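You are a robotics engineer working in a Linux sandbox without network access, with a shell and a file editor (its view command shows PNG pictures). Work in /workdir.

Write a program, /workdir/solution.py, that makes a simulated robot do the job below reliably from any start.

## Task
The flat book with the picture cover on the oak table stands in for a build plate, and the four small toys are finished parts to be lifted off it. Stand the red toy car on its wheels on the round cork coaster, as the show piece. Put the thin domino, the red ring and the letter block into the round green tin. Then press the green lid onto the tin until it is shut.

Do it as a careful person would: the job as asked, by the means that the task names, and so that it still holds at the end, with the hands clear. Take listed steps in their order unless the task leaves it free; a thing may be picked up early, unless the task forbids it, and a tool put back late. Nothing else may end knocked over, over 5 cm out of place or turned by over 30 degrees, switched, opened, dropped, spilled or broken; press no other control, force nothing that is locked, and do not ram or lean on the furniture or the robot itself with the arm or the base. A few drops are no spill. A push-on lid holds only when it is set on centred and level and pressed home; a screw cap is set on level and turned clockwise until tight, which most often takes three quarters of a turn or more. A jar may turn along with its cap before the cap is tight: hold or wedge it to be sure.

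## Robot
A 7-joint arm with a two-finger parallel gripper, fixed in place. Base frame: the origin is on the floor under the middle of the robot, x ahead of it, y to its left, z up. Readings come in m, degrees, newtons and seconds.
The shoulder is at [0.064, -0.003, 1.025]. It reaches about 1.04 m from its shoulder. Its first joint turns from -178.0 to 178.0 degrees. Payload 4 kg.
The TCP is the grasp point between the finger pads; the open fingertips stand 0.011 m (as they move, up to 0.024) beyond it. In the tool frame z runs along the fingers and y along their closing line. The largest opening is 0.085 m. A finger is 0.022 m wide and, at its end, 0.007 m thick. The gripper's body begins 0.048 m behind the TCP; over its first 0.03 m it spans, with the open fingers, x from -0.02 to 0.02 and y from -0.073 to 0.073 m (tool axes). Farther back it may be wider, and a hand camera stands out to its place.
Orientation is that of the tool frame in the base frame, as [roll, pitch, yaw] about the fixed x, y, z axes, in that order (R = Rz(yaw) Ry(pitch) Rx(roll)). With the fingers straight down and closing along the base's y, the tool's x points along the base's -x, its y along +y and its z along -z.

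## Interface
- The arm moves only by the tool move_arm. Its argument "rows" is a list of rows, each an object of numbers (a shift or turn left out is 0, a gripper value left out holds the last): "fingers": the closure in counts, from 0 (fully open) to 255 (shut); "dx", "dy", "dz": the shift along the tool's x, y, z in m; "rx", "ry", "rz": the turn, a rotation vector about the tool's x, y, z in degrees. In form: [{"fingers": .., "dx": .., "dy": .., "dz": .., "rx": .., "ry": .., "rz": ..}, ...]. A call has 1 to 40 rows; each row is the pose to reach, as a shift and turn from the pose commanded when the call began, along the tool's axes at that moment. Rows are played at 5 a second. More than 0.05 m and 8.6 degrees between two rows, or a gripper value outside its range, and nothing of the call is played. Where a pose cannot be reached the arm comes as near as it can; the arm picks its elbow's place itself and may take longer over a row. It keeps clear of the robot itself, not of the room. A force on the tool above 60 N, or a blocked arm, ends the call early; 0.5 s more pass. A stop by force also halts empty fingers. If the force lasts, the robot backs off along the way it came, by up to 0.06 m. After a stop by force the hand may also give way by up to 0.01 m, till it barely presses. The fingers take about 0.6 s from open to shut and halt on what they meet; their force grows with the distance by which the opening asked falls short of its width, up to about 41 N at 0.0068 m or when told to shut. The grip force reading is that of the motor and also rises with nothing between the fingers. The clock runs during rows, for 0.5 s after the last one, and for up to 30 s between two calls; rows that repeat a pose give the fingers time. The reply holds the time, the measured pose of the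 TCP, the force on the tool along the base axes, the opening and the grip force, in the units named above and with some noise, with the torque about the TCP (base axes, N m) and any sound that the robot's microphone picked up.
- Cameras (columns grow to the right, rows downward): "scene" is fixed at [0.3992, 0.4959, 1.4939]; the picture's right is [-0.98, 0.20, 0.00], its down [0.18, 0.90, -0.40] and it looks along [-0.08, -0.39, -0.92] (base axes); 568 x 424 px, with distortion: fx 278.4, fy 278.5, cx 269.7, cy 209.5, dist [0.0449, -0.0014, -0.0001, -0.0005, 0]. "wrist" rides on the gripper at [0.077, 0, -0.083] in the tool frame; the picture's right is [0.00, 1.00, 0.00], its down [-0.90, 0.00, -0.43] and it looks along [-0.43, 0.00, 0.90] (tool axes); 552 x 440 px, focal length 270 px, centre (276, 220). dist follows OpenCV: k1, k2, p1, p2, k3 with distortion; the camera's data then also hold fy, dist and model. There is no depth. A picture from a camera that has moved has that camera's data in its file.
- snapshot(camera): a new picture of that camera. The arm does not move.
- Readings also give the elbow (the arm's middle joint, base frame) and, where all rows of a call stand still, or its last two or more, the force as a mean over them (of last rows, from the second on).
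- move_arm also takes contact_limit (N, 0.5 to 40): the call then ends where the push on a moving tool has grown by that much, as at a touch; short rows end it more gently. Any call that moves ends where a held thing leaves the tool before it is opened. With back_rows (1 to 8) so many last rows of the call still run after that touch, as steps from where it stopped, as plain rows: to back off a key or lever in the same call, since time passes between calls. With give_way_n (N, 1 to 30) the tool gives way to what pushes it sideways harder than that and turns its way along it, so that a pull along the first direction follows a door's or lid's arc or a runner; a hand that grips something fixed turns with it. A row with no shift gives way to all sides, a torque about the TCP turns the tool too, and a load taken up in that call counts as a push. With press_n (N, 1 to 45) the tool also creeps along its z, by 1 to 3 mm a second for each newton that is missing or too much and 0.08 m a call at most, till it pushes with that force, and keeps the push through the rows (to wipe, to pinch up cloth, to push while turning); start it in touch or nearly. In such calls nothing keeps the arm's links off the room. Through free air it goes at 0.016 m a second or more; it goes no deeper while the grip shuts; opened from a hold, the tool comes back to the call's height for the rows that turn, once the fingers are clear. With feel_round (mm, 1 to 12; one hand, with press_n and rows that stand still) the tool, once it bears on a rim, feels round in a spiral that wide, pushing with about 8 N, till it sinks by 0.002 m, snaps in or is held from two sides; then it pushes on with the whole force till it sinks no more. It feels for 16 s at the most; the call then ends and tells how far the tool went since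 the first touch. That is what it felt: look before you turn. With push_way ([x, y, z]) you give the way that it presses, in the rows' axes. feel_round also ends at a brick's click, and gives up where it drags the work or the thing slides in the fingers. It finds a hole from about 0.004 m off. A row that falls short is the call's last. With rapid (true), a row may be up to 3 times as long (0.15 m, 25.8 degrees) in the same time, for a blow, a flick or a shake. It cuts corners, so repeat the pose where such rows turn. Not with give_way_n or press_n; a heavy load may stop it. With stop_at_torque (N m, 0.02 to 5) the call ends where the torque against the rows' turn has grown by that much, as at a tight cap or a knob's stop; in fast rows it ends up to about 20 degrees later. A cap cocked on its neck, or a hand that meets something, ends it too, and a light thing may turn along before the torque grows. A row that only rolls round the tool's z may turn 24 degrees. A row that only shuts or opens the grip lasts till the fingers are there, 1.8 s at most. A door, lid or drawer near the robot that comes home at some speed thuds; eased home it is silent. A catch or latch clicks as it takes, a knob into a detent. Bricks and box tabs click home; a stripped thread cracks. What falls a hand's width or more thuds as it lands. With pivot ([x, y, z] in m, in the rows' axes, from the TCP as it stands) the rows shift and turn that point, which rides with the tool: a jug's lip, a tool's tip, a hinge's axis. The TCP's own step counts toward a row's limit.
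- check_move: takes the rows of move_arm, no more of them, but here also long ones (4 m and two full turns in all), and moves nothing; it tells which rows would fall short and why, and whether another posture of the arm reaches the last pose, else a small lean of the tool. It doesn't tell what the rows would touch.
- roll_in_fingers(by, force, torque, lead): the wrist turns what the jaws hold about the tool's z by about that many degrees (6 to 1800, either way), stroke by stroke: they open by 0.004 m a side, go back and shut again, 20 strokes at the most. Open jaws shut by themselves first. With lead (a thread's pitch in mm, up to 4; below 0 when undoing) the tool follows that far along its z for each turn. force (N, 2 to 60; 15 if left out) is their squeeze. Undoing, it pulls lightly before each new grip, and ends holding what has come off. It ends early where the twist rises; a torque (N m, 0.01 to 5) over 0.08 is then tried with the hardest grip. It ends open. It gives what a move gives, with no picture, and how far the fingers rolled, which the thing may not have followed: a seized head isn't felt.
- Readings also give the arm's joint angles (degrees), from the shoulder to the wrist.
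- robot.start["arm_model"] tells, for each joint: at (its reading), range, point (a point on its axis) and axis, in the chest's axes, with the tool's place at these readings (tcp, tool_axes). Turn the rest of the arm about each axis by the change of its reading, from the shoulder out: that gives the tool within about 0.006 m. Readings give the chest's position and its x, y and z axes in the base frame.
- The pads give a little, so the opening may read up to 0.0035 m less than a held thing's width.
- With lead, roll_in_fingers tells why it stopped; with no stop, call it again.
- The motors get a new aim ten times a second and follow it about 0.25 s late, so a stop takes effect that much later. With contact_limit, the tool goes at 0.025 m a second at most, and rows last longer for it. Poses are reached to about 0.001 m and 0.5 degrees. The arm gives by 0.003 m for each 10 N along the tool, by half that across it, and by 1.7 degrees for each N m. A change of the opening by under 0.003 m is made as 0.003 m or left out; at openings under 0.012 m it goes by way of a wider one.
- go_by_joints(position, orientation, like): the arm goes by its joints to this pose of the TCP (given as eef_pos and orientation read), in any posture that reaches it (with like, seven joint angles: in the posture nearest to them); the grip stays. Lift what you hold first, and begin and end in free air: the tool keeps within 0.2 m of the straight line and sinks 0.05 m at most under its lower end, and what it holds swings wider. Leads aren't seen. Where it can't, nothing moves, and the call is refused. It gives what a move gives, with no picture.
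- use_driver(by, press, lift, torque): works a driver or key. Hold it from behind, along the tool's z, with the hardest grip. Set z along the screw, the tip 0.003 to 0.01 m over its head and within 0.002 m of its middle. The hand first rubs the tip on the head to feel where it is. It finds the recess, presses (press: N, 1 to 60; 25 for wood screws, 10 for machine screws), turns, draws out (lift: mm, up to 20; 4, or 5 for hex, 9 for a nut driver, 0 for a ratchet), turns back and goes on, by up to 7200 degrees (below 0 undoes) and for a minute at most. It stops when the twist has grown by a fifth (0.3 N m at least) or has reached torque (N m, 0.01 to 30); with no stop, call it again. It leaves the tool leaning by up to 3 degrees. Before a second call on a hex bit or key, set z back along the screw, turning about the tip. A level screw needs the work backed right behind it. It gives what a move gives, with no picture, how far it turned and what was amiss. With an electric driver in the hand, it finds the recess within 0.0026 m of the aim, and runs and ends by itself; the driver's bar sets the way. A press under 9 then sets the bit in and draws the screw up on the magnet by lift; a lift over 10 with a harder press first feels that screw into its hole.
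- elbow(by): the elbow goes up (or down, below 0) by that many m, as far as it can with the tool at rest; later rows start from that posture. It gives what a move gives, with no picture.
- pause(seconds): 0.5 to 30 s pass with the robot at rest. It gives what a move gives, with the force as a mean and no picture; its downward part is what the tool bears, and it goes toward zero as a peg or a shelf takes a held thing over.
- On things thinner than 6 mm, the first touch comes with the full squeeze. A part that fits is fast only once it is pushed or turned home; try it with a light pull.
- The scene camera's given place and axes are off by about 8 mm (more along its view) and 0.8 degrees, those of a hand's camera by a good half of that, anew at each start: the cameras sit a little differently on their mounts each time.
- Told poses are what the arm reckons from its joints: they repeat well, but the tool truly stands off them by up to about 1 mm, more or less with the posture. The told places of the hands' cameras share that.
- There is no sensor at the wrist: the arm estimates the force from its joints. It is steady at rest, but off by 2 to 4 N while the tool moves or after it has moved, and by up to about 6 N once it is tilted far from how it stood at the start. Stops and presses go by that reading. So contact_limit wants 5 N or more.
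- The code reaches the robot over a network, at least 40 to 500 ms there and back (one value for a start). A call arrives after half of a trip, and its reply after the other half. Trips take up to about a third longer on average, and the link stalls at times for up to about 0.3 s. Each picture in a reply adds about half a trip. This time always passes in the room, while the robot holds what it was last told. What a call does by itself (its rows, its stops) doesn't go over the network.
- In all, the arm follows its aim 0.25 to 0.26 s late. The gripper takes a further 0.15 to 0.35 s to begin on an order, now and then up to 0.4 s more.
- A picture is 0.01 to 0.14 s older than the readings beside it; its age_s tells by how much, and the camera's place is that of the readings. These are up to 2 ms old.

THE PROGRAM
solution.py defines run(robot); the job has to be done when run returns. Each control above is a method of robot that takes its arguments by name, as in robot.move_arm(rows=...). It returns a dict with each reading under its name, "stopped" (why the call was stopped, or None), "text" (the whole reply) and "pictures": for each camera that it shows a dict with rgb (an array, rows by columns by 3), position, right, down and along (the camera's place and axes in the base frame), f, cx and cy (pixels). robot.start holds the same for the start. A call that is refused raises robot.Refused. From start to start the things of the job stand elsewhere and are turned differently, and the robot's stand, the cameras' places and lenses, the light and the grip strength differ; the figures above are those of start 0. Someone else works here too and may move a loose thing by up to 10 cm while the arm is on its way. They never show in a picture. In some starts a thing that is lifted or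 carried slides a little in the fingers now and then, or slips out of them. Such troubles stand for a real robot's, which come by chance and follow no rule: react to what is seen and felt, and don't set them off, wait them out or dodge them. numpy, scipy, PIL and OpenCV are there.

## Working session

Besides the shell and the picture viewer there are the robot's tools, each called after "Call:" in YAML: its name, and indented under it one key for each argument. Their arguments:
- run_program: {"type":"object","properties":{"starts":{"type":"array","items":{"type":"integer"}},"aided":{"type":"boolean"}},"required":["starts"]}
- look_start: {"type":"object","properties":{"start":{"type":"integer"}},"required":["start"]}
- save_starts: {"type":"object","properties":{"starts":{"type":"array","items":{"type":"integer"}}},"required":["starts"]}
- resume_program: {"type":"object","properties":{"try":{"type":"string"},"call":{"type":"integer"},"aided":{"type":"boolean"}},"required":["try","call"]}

Start 0 reads:
clock: 0.0
eef_pos: [0.2459, 0.2847, 1.1264]
orientation: [180.0, 0.0, -179.9]
force: [0.0, 0.0, 0.0]
wrist_torque: [0.0, 0.0, 0.0]
width: 0.0851
finger_force: 0.0
joint angles: [54.2, 3.6, -2.6, 88.0, 0.2, 88.4, 123.2]
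elbow: [0.08, 0.0179, 1.4449]
chest position: [-0.0, 0.0002, 1.0248]
chest axes: [[1.0, 0.0004, 0.0], [-0.0004, 1.0, 0.0], [0.0, 0.0, 1.0]]
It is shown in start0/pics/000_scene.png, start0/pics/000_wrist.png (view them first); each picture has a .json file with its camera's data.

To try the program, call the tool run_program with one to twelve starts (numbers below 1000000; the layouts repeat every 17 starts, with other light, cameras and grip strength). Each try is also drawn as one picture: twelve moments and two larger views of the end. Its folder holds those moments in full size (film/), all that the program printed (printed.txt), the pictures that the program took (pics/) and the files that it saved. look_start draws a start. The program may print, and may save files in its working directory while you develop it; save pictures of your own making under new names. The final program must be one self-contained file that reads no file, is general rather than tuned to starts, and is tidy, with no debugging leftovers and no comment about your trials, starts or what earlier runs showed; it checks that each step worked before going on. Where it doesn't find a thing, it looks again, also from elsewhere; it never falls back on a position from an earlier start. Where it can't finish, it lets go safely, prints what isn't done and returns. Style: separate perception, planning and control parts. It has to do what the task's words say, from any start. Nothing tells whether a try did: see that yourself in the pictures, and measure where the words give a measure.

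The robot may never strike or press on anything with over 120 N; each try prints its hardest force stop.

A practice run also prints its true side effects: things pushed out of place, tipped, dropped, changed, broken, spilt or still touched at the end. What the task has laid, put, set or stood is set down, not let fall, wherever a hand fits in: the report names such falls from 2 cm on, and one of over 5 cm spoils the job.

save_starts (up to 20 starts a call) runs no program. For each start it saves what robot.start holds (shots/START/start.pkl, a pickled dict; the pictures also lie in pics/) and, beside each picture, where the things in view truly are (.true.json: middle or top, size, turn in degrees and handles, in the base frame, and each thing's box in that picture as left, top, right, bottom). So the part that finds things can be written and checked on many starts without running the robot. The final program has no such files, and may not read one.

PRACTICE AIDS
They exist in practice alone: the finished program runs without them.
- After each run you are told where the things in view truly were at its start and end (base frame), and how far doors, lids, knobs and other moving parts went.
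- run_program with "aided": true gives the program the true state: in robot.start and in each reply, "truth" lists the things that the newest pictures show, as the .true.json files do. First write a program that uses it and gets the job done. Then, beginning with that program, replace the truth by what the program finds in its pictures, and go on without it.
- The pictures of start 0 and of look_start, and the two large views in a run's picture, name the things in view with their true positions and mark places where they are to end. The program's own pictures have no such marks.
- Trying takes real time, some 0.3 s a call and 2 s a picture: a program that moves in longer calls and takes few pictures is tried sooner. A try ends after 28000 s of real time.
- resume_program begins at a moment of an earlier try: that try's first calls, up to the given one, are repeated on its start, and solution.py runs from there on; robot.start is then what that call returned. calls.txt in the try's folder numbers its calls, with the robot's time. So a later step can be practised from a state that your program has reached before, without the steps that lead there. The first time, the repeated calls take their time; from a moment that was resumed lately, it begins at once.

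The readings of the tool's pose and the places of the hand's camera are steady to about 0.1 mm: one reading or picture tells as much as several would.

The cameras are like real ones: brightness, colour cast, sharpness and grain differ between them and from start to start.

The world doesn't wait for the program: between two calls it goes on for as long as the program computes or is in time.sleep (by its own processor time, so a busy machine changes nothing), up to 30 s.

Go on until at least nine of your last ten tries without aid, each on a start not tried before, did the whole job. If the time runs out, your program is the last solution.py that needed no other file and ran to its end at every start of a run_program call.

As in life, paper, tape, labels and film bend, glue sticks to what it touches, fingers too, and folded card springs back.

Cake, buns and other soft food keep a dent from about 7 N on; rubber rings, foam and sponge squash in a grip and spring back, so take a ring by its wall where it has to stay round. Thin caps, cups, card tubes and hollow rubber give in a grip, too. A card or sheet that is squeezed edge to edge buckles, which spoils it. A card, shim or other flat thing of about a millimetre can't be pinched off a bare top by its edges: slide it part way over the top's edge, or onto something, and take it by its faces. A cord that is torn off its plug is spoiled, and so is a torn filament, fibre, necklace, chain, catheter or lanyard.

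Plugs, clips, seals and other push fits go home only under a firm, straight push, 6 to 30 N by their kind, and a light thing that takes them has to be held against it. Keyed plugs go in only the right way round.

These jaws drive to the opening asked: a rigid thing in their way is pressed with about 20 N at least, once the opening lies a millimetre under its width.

```bash
cd /workdir; ls -laR . | head -50; cat start0/pics/*.json; nproc; python3 -c "import cv2, scipy, numpy; print(cv2.__version__, scipy.__version__, numpy.__version__)"; pip list 2>/dev/null | head -80
```

```text
.:
total 16
drwxr-xr-x  4 agent agent 4096 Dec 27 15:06 .
drwxr-xr-x 22 root  root  4096 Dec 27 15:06 ..
drwxr-xr-x  2 agent agent 4096 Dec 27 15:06 pics
drwxr-xr-x  3 agent agent 4096 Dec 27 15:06 start0

./pics:
total 8
drwxr-xr-x 2 agent agent 4096 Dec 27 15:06 .
drwxr-xr-x 4 agent agent 4096 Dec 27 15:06 ..

./start0:
total 12
drwxr-xr-x 3 agent agent 4096 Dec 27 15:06 .
drwxr-xr-x 4 agent agent 4096 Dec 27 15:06 ..
drwxr-xr-x 2 agent agent 4096 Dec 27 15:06 pics

./start0/pics:
total 676
drwxr-xr-x 2 agent agent   4096 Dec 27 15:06 .
drwxr-xr-x 3 agent agent   4096 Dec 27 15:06 ..
-rw-r--r-- 1 agent agent    275 Jan  1  1970 000_scene.json
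-rw-r--r-- 1 agent agent 348760 Jan  1  1970 000_scene.png
-rw-r--r-- 1 agent agent    196 Jan  1  1970 000_wrist.json
-rw-r--r-- 1 agent agent 321310 Jan  1  1970 000_wrist.png
{"position": [0.3992, 0.4959, 1.4939], "right": [-0.9801, 0.1983, 0.0], "down": [0.182, 0.8996, -0.397], "along": [-0.0787, -0.3891, -0.9178], "f": 278.4, "cx": 269.7, "cy": 209.5, "fy": 278.5, "dist": [0.0449, -0.0014, -0.0001, -0.0005, 0], "model": "radial", "age_s": 0.11}{"position": [0.1694, 0.2842, 1.2086], "right": [-0.0009, 1.0, -0.001], "down": [0.9023, 0.0013, 0.4312], "along": [0.4312, -0.0005, -0.9023], "f": 269.6, "cx": 276.0, "cy": 220.0, "age_s": 0.116}2
4.12.0 1.16.1 2.3.5
```

View /workdir/start0/pics/000_scene.png

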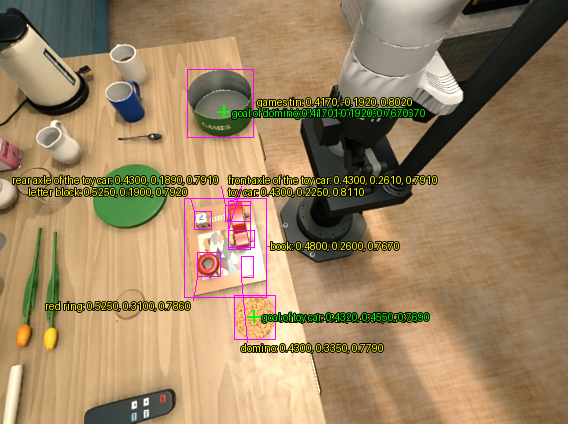

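View /workdir/start0/pics/000_wrist.png

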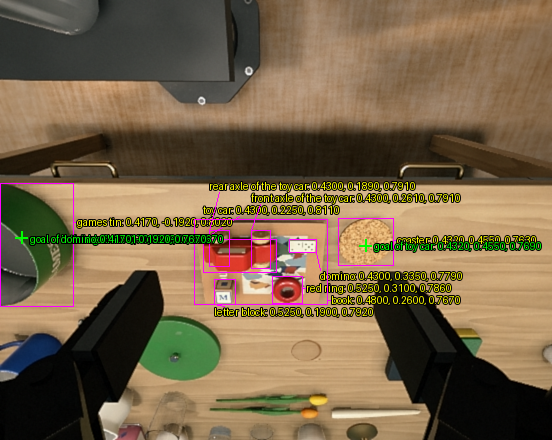

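Call:
save_starts:
  starts: [0,1,2,3,4,5,6,7,8,9,10,11,12,13,14,15,16]

```text
shots/0: start.pkl, pics/000_scene.true.json, pics/000_wrist.true.json
shots/1: start.pkl, pics/000_scene.true.json, pics/000_wrist.true.json
shots/2: start.pkl, pics/000_scene.true.json, pics/000_wrist.true.json
shots/3: start.pkl, pics/000_scene.true.json, pics/000_wrist.true.json
shots/4: start.pkl, pics/000_scene.true.json, pics/000_wrist.true.json
shots/5: start.pkl, pics/000_scene.true.json, pics/000_wrist.true.json
shots/6: start.pkl, pics/000_scene.true.json, pics/000_wrist.true.json
shots/7: start.pkl, pics/000_scene.true.json, pics/000_wrist.true.json
shots/8: start.pkl, pics/000_scene.true.json, pics/000_wrist.true.json
shots/9: start.pkl, pics/000_scene.true.json, pics/000_wrist.true.json
shots/10: start.pkl, pics/000_scene.true.json, pics/000_wrist.true.json
shots/11: start.pkl, pics/000_scene.true.json, pics/000_wrist.true.json
shots/12: start.pkl, pics/000_scene.true.json, pics/000_wrist.true.json
shots/13: start.pkl, pics/000_scene.true.json, pics/000_wrist.true.json
shots/14: start.pkl, pics/000_scene.true.json, pics/000_wrist.true.json
shots/15: start.pkl, pics/000_scene.true.json, pics/000_wrist.true.json
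shots/16: start.pkl, pics/000_scene.true.json, pics/000_wrist.true.json
```

```bash
cd /workdir; ls -R shots/0; python3 -m json.tool shots/0/pics/000_scene.true.json | head -400 | tr -d ' \n'; echo; cat shots/0/pics/000_wrist.true.json; python3 -c "
import pickle
s=pickle.load(open('shots/0/start.pkl','rb'))
for k,v in s.items():
    if k=='pictures':
        for c,p in v.items(): print(c,{a:(b.shape if a=='rgb' else b) for a,b in p.items()})
    else: print(k,v)
"
```

```text
shots/0:
pics
start.pkl

shots/0/pics:
000_scene.json
000_scene.png
000_scene.true.json
000_wrist.json
000_wrist.png
000_wrist.true.json
{"time_s":0.0,"things":[{"name":"toycar","centre":[0.43,0.225,0.811],"size":[0.125,0.036,0.052],"yaw":90.0,"tilt":0,"foot_top_z":[0.785,0.837],"box":[228,201,250,249]},{"name":"coaster","centre":[0.432,0.455,0.763],"size":[0.1,0.1,0.006],"yaw":23.0,"tilt":0,"foot_top_z":[0.76,0.766],"box":[234,295,275,339]},{"name":"redring","centre":[0.525,0.31,0.786],"size":[0.058,0.055,0.022],"yaw":90.0,"tilt":0,"foot_top_z":[0.775,0.796],"box":[197,252,220,276]},{"name":"gamestin","centre":[0.417,-0.192,0.802],"size":[0.196,0.196,0.085],"yaw":161.0,"tilt":0,"foot_top_z":[0.76,0.845],"box":[187,69,253,137]},{"name":"letterblock","centre":[0.525,0.19,0.792],"size":[0.034,0.034,0.034],"yaw":90.0,"tilt":0,"foot_top_z":[0.775,0.809],"box":[194,211,211,229]},{"name":"domino","centre":[0.43,0.335,0.779],"size":[0.048,0.024,0.008],"yaw":90.0,"tilt":0,"foot_top_z":[0.775,0.783],"box":[241,256,253,277]},{"name":"frontaxleofthetoycar","centre":[0.43,0.261,0.791],"moves":"turns","axis":[-1.0,0.0,0.0],"pivot":[0.43,0.261,0.791],"now":-0.0,"shut_open":[0.0,360.0],"box":[228,230,254,247]},{"name":"rearaxleofthetoycar","centre":[0.43,0.189,0.791],"moves":"turns","axis":[-1.0,0.0,0.0],"pivot":[0.43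,0.189,0.791],"now":-0.0,"shut_open":[0.0,360.0],"box":[225,205,250,221]},{"name":"book","centre":[0.48,0.26,0.767],"size":[0.234,0.187,0.015],"yaw":90.0,"tilt":0,"foot_top_z":[0.76,0.775],"box":[184,198,266,297]}]}
{"time_s": 0.0, "things": [{"name": "toy car", "centre": [0.43, 0.225, 0.811], "size": [0.125, 0.036, 0.052], "yaw": 90.0, "tilt": 0, "foot_top_z": [0.785, 0.837], "box": [203, 239, 276, 272]}, {"name": "coaster", "centre": [0.432, 0.455, 0.763], "size": [0.1, 0.1, 0.006], "yaw": 23.0, "tilt": 0, "foot_top_z": [0.76, 0.766], "box": [338, 218, 393, 265]}, {"name": "red ring", "centre": [0.525, 0.31, 0.786], "size": [0.058, 0.055, 0.022], "yaw": 90.0, "tilt": 0, "foot_top_z": [0.775, 0.796], "box": [272, 276, 302, 303]}, {"name": "games tin", "centre": [0.417, -0.192, 0.802], "size": [0.196, 0.196, 0.085], "yaw": 161.0, "tilt": 0, "foot_top_z": [0.76, 0.845], "box": [0, 183, 73, 306]}, {"name": "letter block", "centre": [0.525, 0.19, 0.792], "size": [0.034, 0.034, 0.034], "yaw": 90.0, "tilt": 0, "foot_top_z": [0.775, 0.809], "box": [214, 279, 235, 304]}, {"name": "domino", "centre": [0.43, 0.335, 0.779], "size": [0.048, 0.024, 0.008], "yaw": 90.0, "tilt": 0, "foot_top_z": [0.775, 0.783], "box": [289, 239, 316, 252]}, {"name": "front axle of the toy car", "centre": [0.43, 0.261, 0.791], "moves": "turns", "axis": [-1.0, 0.0, 0.0], "pivot": [0.43, 0.261, 0.791], "now": -0.0, "shut_open": [0.0, 360.0], "box": [251, 230, 270, 268]}, {"name": "rear axle of the toy car", "centre": [0.43, 0.189, 0.791], "moves": "turns", "axis": [-1.0, 0.0, 0.0], "pivot": [0.43, 0.189, 0.791], "now": -0.0, "shut_open": [0.0, 360.0], "box": [209, 230, 229, 266]}, {"name": "book", "centre": [0.48, 0.26, 0.767], "size": [0.234, 0.187, 0.015], "yaw": 90.0, "tilt": 0, "foot_top_z": [0.76, 0.775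], "box": [194, 219, 327, 304]}]}stopped None
text clock: 0.0
eef_pos: [0.2459, 0.2847, 1.1264]
orientation: [180.0, 0.0, -179.9]
force: [0.0, 0.0, 0.0]
wrist_torque: [0.0, 0.0, 0.0]
width: 0.0851
finger_force: 0.0
joint angles: [54.2, 3.6, -2.6, 88.0, 0.2, 88.4, 123.2]
elbow: [0.08, 0.0179, 1.4449]
chest position: [-0.0, 0.0002, 1.0248]
chest axes: [[1.0, 0.0004, 0.0], [-0.0004, 1.0, 0.0], [0.0, 0.0, 1.0]]
clock 0.0
eef_pos [0.2459, 0.2847, 1.1264]
orientation [180.0, 0.0, -179.9]
force [0.0, 0.0, 0.0]
wrist_torque [0.0, 0.0, 0.0]
width 0.0851
finger_force 0.0
joint angles [54.2, 3.6, -2.6, 88.0, 0.2, 88.4, 123.2]
elbow [0.08, 0.0179, 1.4449]
chest position [-0.0, 0.0002, 1.0248]
chest axes [[1.0, 0.0004, 0.0], [-0.0004, 1.0, 0.0], [0.0, 0.0, 1.0]]
scene {'position': array([0.3992, 0.4959, 1.4939]), 'right': array([-0.9801,  0.1983,  0.    ]), 'down': array([ 0.182 ,  0.8996, -0.397 ]), 'along': array([-0.0787, -0.3891, -0.9178]), 'f': 278.4, 'cx': 269.7, 'cy': 209.5, 'fy': 278.5, 'dist': array([ 0.0449, -0.0014, -0.0001, -0.0005,  0.    ]), 'model': 'radial', 'age_s': 0.11, 'rgb': (424, 568, 3)}
wrist {'position': array([0.1694, 0.2842, 1.2086]), 'right': array([-9.e-04,  1.e+00, -1.e-03]), 'down': array([0.9023, 0.0013, 0.4312]), 'along': array([ 4.312e-01, -5.000e-04, -9.023e-01]), 'f': 269.6, 'cx': 276.0, 'cy': 220.0, 'age_s': 0.116, 'rgb': (440, 552, 3)}
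arm_model {'at': [54.18, 3.59, -2.61, 88.01, 0.16, 88.39, 123.24], 'range': [[-175.0, 175.0], [-126.0, 126.0], [-175.0, 175.0], [2.0, 145.0], [-175.0, 175.0], [-117.0, 117.0], [-175.0, 175.0]], 'point': [[0.06, 0.0, -0.1284], [0.0644, -0.0031, 0.0], [0.0772, 0.0038, 0.21], [0.0796, 0.018, 0.42], [0.1884, 0.1958, 0.4142], [0.2462, 0.2845, 0.4112], [0.2461, 0.2846, 0.2438]], 'axis': [[0.0, 0.0, 1.0], [-0.8109, 0.5852, 0.0], [-0.0366, -0.0507, -0.998], [-0.8366, 0.5477, 0.0028], [-0.5475, -0.8364, 0.0279], [-0.8367, 0.5477, 0.0], [-0.0001, -0.0002, 1.0]], 'slides': [False, False, False, False, False, False, False], 'tcp': [0.2461, 0.2846, 0.1017], 'tool_axes': [[-1.0, -0.0006, -0.0001], [-0.0006, 1.0, 0.0002], [0.0001, 0.0002, -1.0]]}
```

```bash
cd /workdir; mkdir -p dev; cat > dev/mont.py <<'E'
import pickle,json,cv2,numpy as np,sys
ims=[];ims2=[]
for i in range(17):
    s=pickle.load(open(f'shots/{i}/start.pkl','rb'))
    a=s['scene']['rgb'].copy(); cv2.putText(a,str(i),(5,25),0,1,(255,255,0),2); ims.append(a)
    a=s['wrist']['rgb'].copy(); cv2.putText(a,str(i),(5,25),0,1,(255,255,0),2); ims2.append(a)
    print(i,s['eef_pos'],s['orientation'],s['scene']['position'],s['scene']['along'],s['scene']['f'],s['scene']['rgb'].shape,s['wrist']['f'],s['chest position'],s['joint angles'])
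    t={}
    for c in('scene','wrist'):
        for x in json.load(open(f'shots/{i}/pics/000_{c}.true.json'))['things']: t[x['name']]=x
    for n,x in t.items():
        if 'size' in x: print('    ',n,x['centre'],x['size'],x['yaw'],x['foot_top_z'])
for nm,L in(('s',ims),('w',ims2)):
    L=L+[np.zeros_like(L[0])]
    for k in range(3):
        m=np.vstack([np.hstack(L[k*6+r*3:k*6+r*3+3]) for r in range(2)])
        cv2.imwrite(f'dev/m{nm}{k}.png',m[...,::-1])
E
python3 dev/mont.py
```

```text
Traceback (most recent call last):
  File "/workdir/dev/mont.py", line 5, in <module>
    a=s['scene']['rgb'].copy(); cv2.putText(a,str(i),(5,25),0,1,(255,255,0),2); ims.append(a)
      ~^^^^^^^^^
KeyError: 'scene'
```

```bash
cd /workdir; sed -i "s/s\['scene'\]/s['pictures']['scene']/g; s/s\['wrist'\]/s['pictures']['wrist']/g" dev/mont.py; python3 dev/mont.py
```

```text
0 [0.2459, 0.2847, 1.1264] [180.0, 0.0, -179.9] [0.3992 0.4959 1.4939] [-0.0787 -0.3891 -0.9178] 278.4 (424, 568, 3) 269.6 [-0.0, 0.0002, 1.0248] [54.2, 3.6, -2.6, 88.0, 0.2, 88.4, 123.2]
     toy car [0.43, 0.225, 0.811] [0.125, 0.036, 0.052] 90.0 [0.785, 0.837]
     coaster [0.432, 0.455, 0.763] [0.1, 0.1, 0.006] 23.0 [0.76, 0.766]
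     red ring [0.525, 0.31, 0.786] [0.058, 0.055, 0.022] 90.0 [0.775, 0.796]
     games tin [0.417, -0.192, 0.802] [0.196, 0.196, 0.085] 161.0 [0.76, 0.845]
     letter block [0.525, 0.19, 0.792] [0.034, 0.034, 0.034] 90.0 [0.775, 0.809]
     domino [0.43, 0.335, 0.779] [0.048, 0.024, 0.008] 90.0 [0.775, 0.783]
     book [0.48, 0.26, 0.767] [0.234, 0.187, 0.015] 90.0 [0.76, 0.775]
1 [0.4031, -0.2213, 1.1119] [-180.0, 0.0, -179.9] [0.404  0.4951 1.4951] [ 0.3829 -0.4653 -0.7981] 199.4 (424, 568, 3) 269.6 [-0.0002, -0.0, 1.0248] [-9.9, 13.5, 30.8, 80.4, -6.9, 88.0, -139.7]
     toy car [0.38, 0.225, 0.811] [0.125, 0.036, 0.052] 90.0 [0.785, 0.837]
     coaster [0.463, 0.464, 0.763] [0.1, 0.1, 0.006] 130.0 [0.76, 0.766]
     red ring [0.475, 0.31, 0.786] [0.058, 0.055, 0.022] 90.0 [0.775, 0.796]
     games tin [0.405, -0.222, 0.802] [0.196, 0.196, 0.085] -120.0 [0.76, 0.845]
     letter block [0.475, 0.19, 0.792] [0.034, 0.034, 0.034] 90.0 [0.775, 0.809]
     domino [0.38, 0.335, 0.779] [0.048, 0.024, 0.008] 90.0 [0.775, 0.783]
     mug [0.65, -0.42, 0.807] [0.116, 0.078, 0.095] -70.0 [0.76, 0.855]
     teaspoon [0.64, -0.14, 0.767] [0.14, 0.029, 0.014] 170.0 [0.76, 0.774]
2 [0.4091, 0.1157, 1.061] [-180.0, 0.0, -179.9] [ 0.3968 -0.4956  1.4945] [-0.3     0.4166 -0.8582] 220.9 (424, 568, 3) 269.6 [0.0001, 0.0, 1.0246] [-34.5, 21.9, -73.5, 93.1, 21.3, 81.0, 138.8]
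     toy car [0.48, 0.225, 0.811] [0.125, 0.036, 0.052] 90.0 [0.785, 0.837]
     coaster [0.526, 0.604, 0.763] [0.1, 0.1, 0.006] -99.0 [0.76, 0.766]
     red ring [0.575, 0.31, 0.786] [0.058, 0.055, 0.022] 90.0 [0.775, 0.796]
     games tin [0.47, -0.155, 0.802] [0.196, 0.196, 0.085] -29.0 [0.76, 0.845]
     letter block [0.575, 0.19, 0.792] [0.034, 0.034, 0.034] 90.0 [0.775, 0.809]
     domino [0.48, 0.335, 0.779] [0.048, 0.024, 0.008] 90.0 [0.775, 0.783]
     book [0.53, 0.26, 0.767] [0.234, 0.187, 0.015] 90.0 [0.76, 0.775]
3 [0.4602, 0.2888, 1.0669] [180.0, 0.0, 180.0] [ 0.4035 -0.4942  1.4955] [ 0.3316  0.5551 -0.7629] 280.8 (424, 568, 3) 269.6 [0.0, -0.0, 1.0249] [28.3, 26.1, -12.5, 69.5, 5.4, 84.9, 140.0]
     toy car [0.43, 0.275, 0.811] [0.125, 0.036, 0.052] 90.0 [0.785, 0.837]
     coaster [0.418, 0.52, 0.763] [0.1, 0.1, 0.006] 57.0 [0.76, 0.766]
     red ring [0.525, 0.36, 0.786] [0.058, 0.055, 0.022] 90.0 [0.775, 0.796]
     games tin [0.423, -0.11, 0.802] [0.196, 0.196, 0.085] -8.0 [0.76, 0.845]
     letter block [0.525, 0.24, 0.792] [0.034, 0.034, 0.034] 90.0 [0.775, 0.809]
     domino [0.43, 0.385, 0.779] [0.048, 0.024, 0.008] 90.0 [0.775, 0.783]
     book [0.48, 0.31, 0.767] [0.234, 0.187, 0.015] 90.0 [0.76, 0.775]
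     lid [0.72, 0.11, 0.777] [0.202, 0.202, 0.034] 90.0 [0.76, 0.794]
4 [0.4405, 0.2384, 1.1099] [-180.0, 0.0, 180.0] [0.2214 0.6426 1.3363] [ 0.1294 -0.7105 -0.6917] 271.9 (424, 568, 3) 269.6 [0.0001, -0.0, 1.025] [17.8, 20.2, -21.7, 71.5, 7.3, 89.6, 141.7]
     toy car [0.43, 0.175, 0.811] [0.125, 0.036, 0.052] 90.0 [0.785, 0.837]
     coaster [0.369, 0.448, 0.763] [0.1, 0.1, 0.006] -171.0 [0.76, 0.766]
     red ring [0.525, 0.26, 0.786] [0.058, 0.055, 0.022] 90.0 [0.775, 0.796]
     games tin [0.407, -0.068, 0.802] [0.196, 0.196, 0.085] 105.0 [0.76, 0.845]
     letter block [0.525, 0.14, 0.792] [0.034, 0.034, 0.034] 90.0 [0.775, 0.809]
     domino [0.43, 0.285, 0.779] [0.048, 0.024, 0.008] 90.0 [0.775, 0.783]
     book [0.48, 0.21, 0.767] [0.234, 0.187, 0.015] 90.0 [0.76, 0.775]
5 [0.2405, 0.3718, 1.0634] [-180.0, 0.0, -180.0] [0.4001 0.4982 1.4932] [ 0.0071 -0.1702 -0.9854] 200.6 (424, 568, 3) 269.6 [0.0, 0.0, 1.0248] [63.7, 14.4, -0.3, 86.5, 0.0, 79.1, 116.1]
     toy car [0.48, 0.225, 0.811] [0.125, 0.036, 0.052] 90.0 [0.785, 0.837]
     coaster [0.72, 0.473, 0.763] [0.1, 0.1, 0.006] -113.0 [0.76, 0.766]
     red ring [0.575, 0.31, 0.786] [0.058, 0.055, 0.022] 90.0 [0.775, 0.796]
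     games tin [0.497, -0.116, 0.802] [0.196, 0.196, 0.085] -125.0 [0.76, 0.845]
     letter block [0.575, 0.19, 0.792] [0.034, 0.034, 0.034] 90.0 [0.775, 0.809]
     domino [0.48, 0.335, 0.779] [0.048, 0.024, 0.008] 90.0 [0.775, 0.783]
     book [0.53, 0.26, 0.767] [0.234, 0.187, 0.015] 90.0 [0.76, 0.775]
6 [0.2292, 0.3989, 1.0751] [179.9, 0.0, -180.0] [0.4008 0.4972 1.4934] [ 0.079  -0.2593 -0.9626] 255.0 (424, 568, 3) 269.6 [-0.0001, 0.0, 1.0247] [65.3, 16.9, -2.0, 81.0, 0.6, 82.1, 112.6]
     toy car [0.38, 0.275, 0.811] [0.125, 0.036, 0.052] 90.0 [0.785, 0.837]
     coaster [0.332, 0.639, 0.763] [0.1, 0.1, 0.006] -112.0 [0.76, 0.766]
     red ring [0.475, 0.36, 0.786] [0.058, 0.055, 0.022] 90.0 [0.775, 0.796]
     games tin [0.362, -0.132, 0.802] [0.196, 0.196, 0.085] -102.0 [0.76, 0.845]
     letter block [0.475, 0.24, 0.792] [0.034, 0.034, 0.034] 90.0 [0.775, 0.809]
     domino [0.38, 0.385, 0.779] [0.048, 0.024, 0.008] 90.0 [0.775, 0.783]
     book [0.43, 0.31, 0.767] [0.234, 0.187, 0.015] 90.0 [0.76, 0.775]
7 [0.4385, -0.1383, 1.0593] [180.0, 0.0, -180.0] [0.3984 0.4952 1.4944] [-0.1516 -0.4577 -0.8761] 227.0 (424, 568, 3) 269.6 [0.0, -0.0002, 1.0248] [12.3, 15.0, 42.8, 90.1, -10.3, 78.9, -148.5]
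     toy car [0.38, 0.225, 0.811] [0.125, 0.036, 0.052] 90.0 [0.785, 0.837]
     coaster [0.328, 0.5, 0.763] [0.1, 0.1, 0.006] -119.0 [0.76, 0.766]
     red ring [0.475, 0.31, 0.786] [0.058, 0.055, 0.022] 90.0 [0.775, 0.796]
     games tin [0.438, -0.19, 0.802] [0.196, 0.196, 0.085] -170.0 [0.76, 0.845]
     letter block [0.475, 0.19, 0.792] [0.034, 0.034, 0.034] 90.0 [0.775, 0.809]
     domino [0.38, 0.335, 0.779] [0.048, 0.024, 0.008] 90.0 [0.775, 0.783]
     teaspoon [0.64, -0.14, 0.767] [0.14, 0.029, 0.014] 170.0 [0.76, 0.774]
     mug [0.65, -0.42, 0.807] [0.116, 0.078, 0.095] -70.0 [0.76, 0.855]
     lid [0.67, 0.06, 0.777] [0.202, 0.202, 0.034] 90.0 [0.76, 0.794]
8 [0.4523, -0.0819, 1.1379] [180.0, 0.0, -179.9] [0.3982 0.645  1.4945] [-0.1734 -0.4787 -0.8607] 185.0 (424, 568, 3) 269.6 [0.0001, 0.0001, 1.0248] [13.0, 12.5, 33.1, 77.1, -6.8, 92.4, -160.8]
     toy car [0.43, 0.225, 0.811] [0.125, 0.036, 0.052] 90.0 [0.785, 0.837]
     coaster [0.535, 0.717, 0.763] [0.1, 0.1, 0.006] -177.0 [0.76, 0.766]
     red ring [0.525, 0.31, 0.786] [0.058, 0.055, 0.022] 90.0 [0.775, 0.796]
     games tin [0.447, -0.143, 0.802] [0.196, 0.196, 0.085] -18.0 [0.76, 0.845]
     letter block [0.525, 0.19, 0.792] [0.034, 0.034, 0.034] 90.0 [0.775, 0.809]
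     domino [0.43, 0.335, 0.779] [0.048, 0.024, 0.008] 90.0 [0.775, 0.783]
     teaspoon [0.69, -0.14, 0.767] [0.14, 0.029, 0.014] 170.0 [0.76, 0.774]
9 [0.2484, 0.2826, 1.1441] [-180.0, 0.0, -179.9] [0.4024 0.4965 1.494 ] [ 0.2342 -0.3381 -0.9115] 216.9 (424, 568, 3) 269.6 [0.0001, -0.0001, 1.0248] [54.1, 3.5, -2.2, 84.9, 0.1, 91.6, 123.8]
     toy car [0.43, 0.225, 0.811] [0.125, 0.036, 0.052] 90.0 [0.785, 0.837]
     coaster [0.549, 0.539, 0.763] [0.1, 0.1, 0.006] -168.0 [0.76, 0.766]
     red ring [0.525, 0.31, 0.786] [0.058, 0.055, 0.022] 90.0 [0.775, 0.796]
     games tin [0.424, -0.117, 0.802] [0.196, 0.196, 0.085] -120.0 [0.76, 0.845]
     letter block [0.525, 0.19, 0.792] [0.034, 0.034, 0.034] 90.0 [0.775, 0.809]
     domino [0.43, 0.335, 0.779] [0.048, 0.024, 0.008] 90.0 [0.775, 0.783]
     book [0.48, 0.26, 0.767] [0.234, 0.187, 0.015] 90.0 [0.76, 0.775]
10 [0.4494, -0.098, 1.1241] [180.0, 0.1, 180.0] [0.0568 0.4976 1.4958] [ 0.6465 -0.2253 -0.7289] 251.2 (424, 568, 3) 269.6 [-0.0001, 0.0001, 1.0248] [10.5, 12.5, 32.6, 79.5, -6.7, 89.8, -158.5]
     toy car [0.38, 0.225, 0.811] [0.125, 0.036, 0.052] 90.0 [0.785, 0.837]
     coaster [0.461, 0.71, 0.763] [0.1, 0.1, 0.006] 156.0 [0.76, 0.766]
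     red ring [0.475, 0.31, 0.786] [0.058, 0.055, 0.022] 90.0 [0.775, 0.796]
     games tin [0.434, 0.025, 0.802] [0.196, 0.196, 0.085] 1.0 [0.76, 0.845]
     letter block [0.475, 0.19, 0.792] [0.034, 0.034, 0.034] 90.0 [0.775, 0.809]
     domino [0.38, 0.335, 0.779] [0.048, 0.024, 0.008] 90.0 [0.775, 0.783]
     teaspoon [0.64, -0.14, 0.767] [0.14, 0.029, 0.014] 170.0 [0.76, 0.774]
     mug [0.65, -0.26, 0.807] [0.116, 0.078, 0.095] -120.0 [0.76, 0.855]
     lid [0.67, 0.06, 0.777] [0.202, 0.202, 0.034] 90.0 [0.76, 0.794]
11 [0.3724, -0.0557, 1.164] [179.9, 0.0, 179.9] [ 0.0494 -0.6432  1.4956] [-0.0656  0.6454 -0.761 ] 215.6 (424, 568, 3) 269.6 [-0.0, 0.0001, 1.0248] [103.2, -33.6, 65.3, 85.8, 31.6, 106.9, 147.9]
     toy car [0.48, 0.225, 0.811] [0.125, 0.036, 0.052] 90.0 [0.785, 0.837]
     coaster [0.507, 0.603, 0.763] [0.1, 0.1, 0.006] -169.0 [0.76, 0.766]
     red ring [0.575, 0.31, 0.786] [0.058, 0.055, 0.022] 90.0 [0.775, 0.796]
     games tin [0.493, -0.058, 0.802] [0.196, 0.196, 0.085] -155.0 [0.76, 0.845]
     letter block [0.575, 0.19, 0.792] [0.034, 0.034, 0.034] 90.0 [0.775, 0.809]
     domino [0.48, 0.335, 0.779] [0.048, 0.024, 0.008] 90.0 [0.775, 0.783]
12 [0.5129, 0.1705, 1.1005] [-180.0, 0.0, -179.9] [0.2214 0.4963 1.4939] [ 0.1341 -0.3557 -0.9249] 212.0 (424, 568, 3) 269.6 [0.0002, -0.0001, 1.0247] [-0.3, 28.0, -37.6, 65.2, 16.7, 91.8, 146.7]
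     toy car [0.48, 0.275, 0.811] [0.125, 0.036, 0.052] 90.0 [0.785, 0.837]
     coaster [0.433, 0.513, 0.763] [0.1, 0.1, 0.006] -41.0 [0.76, 0.766]
     red ring [0.575, 0.36, 0.786] [0.058, 0.055, 0.022] 90.0 [0.775, 0.796]
     games tin [0.505, -0.072, 0.802] [0.196, 0.196, 0.085] -53.0 [0.76, 0.845]
     letter block [0.575, 0.24, 0.792] [0.034, 0.034, 0.034] 90.0 [0.775, 0.809]
     domino [0.48, 0.385, 0.779] [0.048, 0.024, 0.008] 90.0 [0.775, 0.783]
     book [0.53, 0.31, 0.767] [0.234, 0.187, 0.015] 90.0 [0.76, 0.775]
     lid [0.77, 0.11, 0.777] [0.202, 0.202, 0.034] 90.0 [0.76, 0.794]
13 [0.2515, 0.3851, 1.0952] [-180.0, 0.0, 180.0] [0.3979 0.6464 1.4939] [-0.2005 -0.3458 -0.9166] 254.2 (424, 568, 3) 269.6 [-0.0002, 0.0001, 1.0249] [70.7, 16.0, 10.2, 78.6, -2.8, 85.7, 119.3]
     toy car [0.38, 0.225, 0.811] [0.125, 0.036, 0.052] 90.0 [0.785, 0.837]
     coaster [0.455, 0.659, 0.763] [0.1, 0.1, 0.006] 29.0 [0.76, 0.766]
     red ring [0.475, 0.31, 0.786] [0.058, 0.055, 0.022] 90.0 [0.775, 0.796]
     games tin [0.453, 0.018, 0.802] [0.196, 0.196, 0.085] 2.0 [0.76, 0.845]
     letter block [0.475, 0.19, 0.792] [0.034, 0.034, 0.034] 90.0 [0.775, 0.809]
     domino [0.38, 0.335, 0.779] [0.048, 0.024, 0.008] 90.0 [0.775, 0.783]
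     book [0.43, 0.26, 0.767] [0.234, 0.187, 0.015] 90.0 [0.76, 0.775]
14 [0.4137, -0.0992, 1.1126] [179.9, 0.0, 179.8] [ 0.0566 -0.6434  1.4989] [ 0.6358  0.6292 -0.4471] 284.1 (424, 568, 3) 269.6 [0.0, -0.0, 1.0249] [22.7, 8.3, 45.9, 87.5, -6.0, 86.8, -156.9]
     toy car [0.48, 0.225, 0.811] [0.125, 0.036, 0.052] 90.0 [0.785, 0.837]
     coaster [0.562, 0.661, 0.763] [0.1, 0.1, 0.006] -102.0 [0.76, 0.766]
     red ring [0.575, 0.31, 0.786] [0.058, 0.055, 0.022] 90.0 [0.775, 0.796]
     games tin [0.471, -0.077, 0.802] [0.196, 0.196, 0.085] 20.0 [0.76, 0.845]
     letter block [0.575, 0.19, 0.792] [0.034, 0.034, 0.034] 90.0 [0.775, 0.809]
     domino [0.48, 0.335, 0.779] [0.048, 0.024, 0.008] 90.0 [0.775, 0.783]
15 [0.245, 0.389, 1.0877] [180.0, 0.0, -179.9] [0.3969 0.4978 1.3337] [-0.3002 -0.2084 -0.9308] 186.3 (424, 568, 3) 269.6 [0.0001, 0.0001, 1.0249] [72.5, 16.2, 11.2, 79.8, -3.1, 84.4, 118.7]
     toy car [0.43, 0.275, 0.811] [0.125, 0.036, 0.052] 90.0 [0.785, 0.837]
     coaster [0.499, 0.69, 0.763] [0.1, 0.1, 0.006] 121.0 [0.76, 0.766]
     red ring [0.525, 0.36, 0.786] [0.058, 0.055, 0.022] 90.0 [0.775, 0.796]
     games tin [0.427, -0.013, 0.802] [0.196, 0.196, 0.085] 4.0 [0.76, 0.845]
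     letter block [0.525, 0.24, 0.792] [0.034, 0.034, 0.034] 90.0 [0.775, 0.809]
     domino [0.43, 0.385, 0.779] [0.048, 0.024, 0.008] 90.0 [0.775, 0.783]
     book [0.48, 0.31, 0.767] [0.234, 0.187, 0.015] 90.0 [0.76, 0.775]
16 [0.45, -0.0942, 1.1296] [-180.0, 0.0, 180.0] [0.0585 0.6455 1.3395] [ 0.819  -0.4277 -0.3825] 269.1 (424, 568, 3) 269.6 [0.0001, -0.0001, 1.0248] [11.0, 12.5, 32.7, 78.4, -6.7, 91.0, -159.0]
     toy car [0.48, 0.275, 0.811] [0.125, 0.036, 0.052] 90.0 [0.785, 0.837]
     coaster [0.714, 0.499, 0.763] [0.1, 0.1, 0.006] -142.0 [0.76, 0.766]
     red ring [0.575, 0.36, 0.786] [0.058, 0.055, 0.022] 90.0 [0.775, 0.796]
     games tin [0.482, -0.152, 0.802] [0.196, 0.196, 0.085] -1.0 [0.76, 0.845]
     letter block [0.575, 0.24, 0.792] [0.034, 0.034, 0.034] 90.0 [0.775, 0.809]
     domino [0.48, 0.385, 0.779] [0.048, 0.024, 0.008] 90.0 [0.775, 0.783]
```

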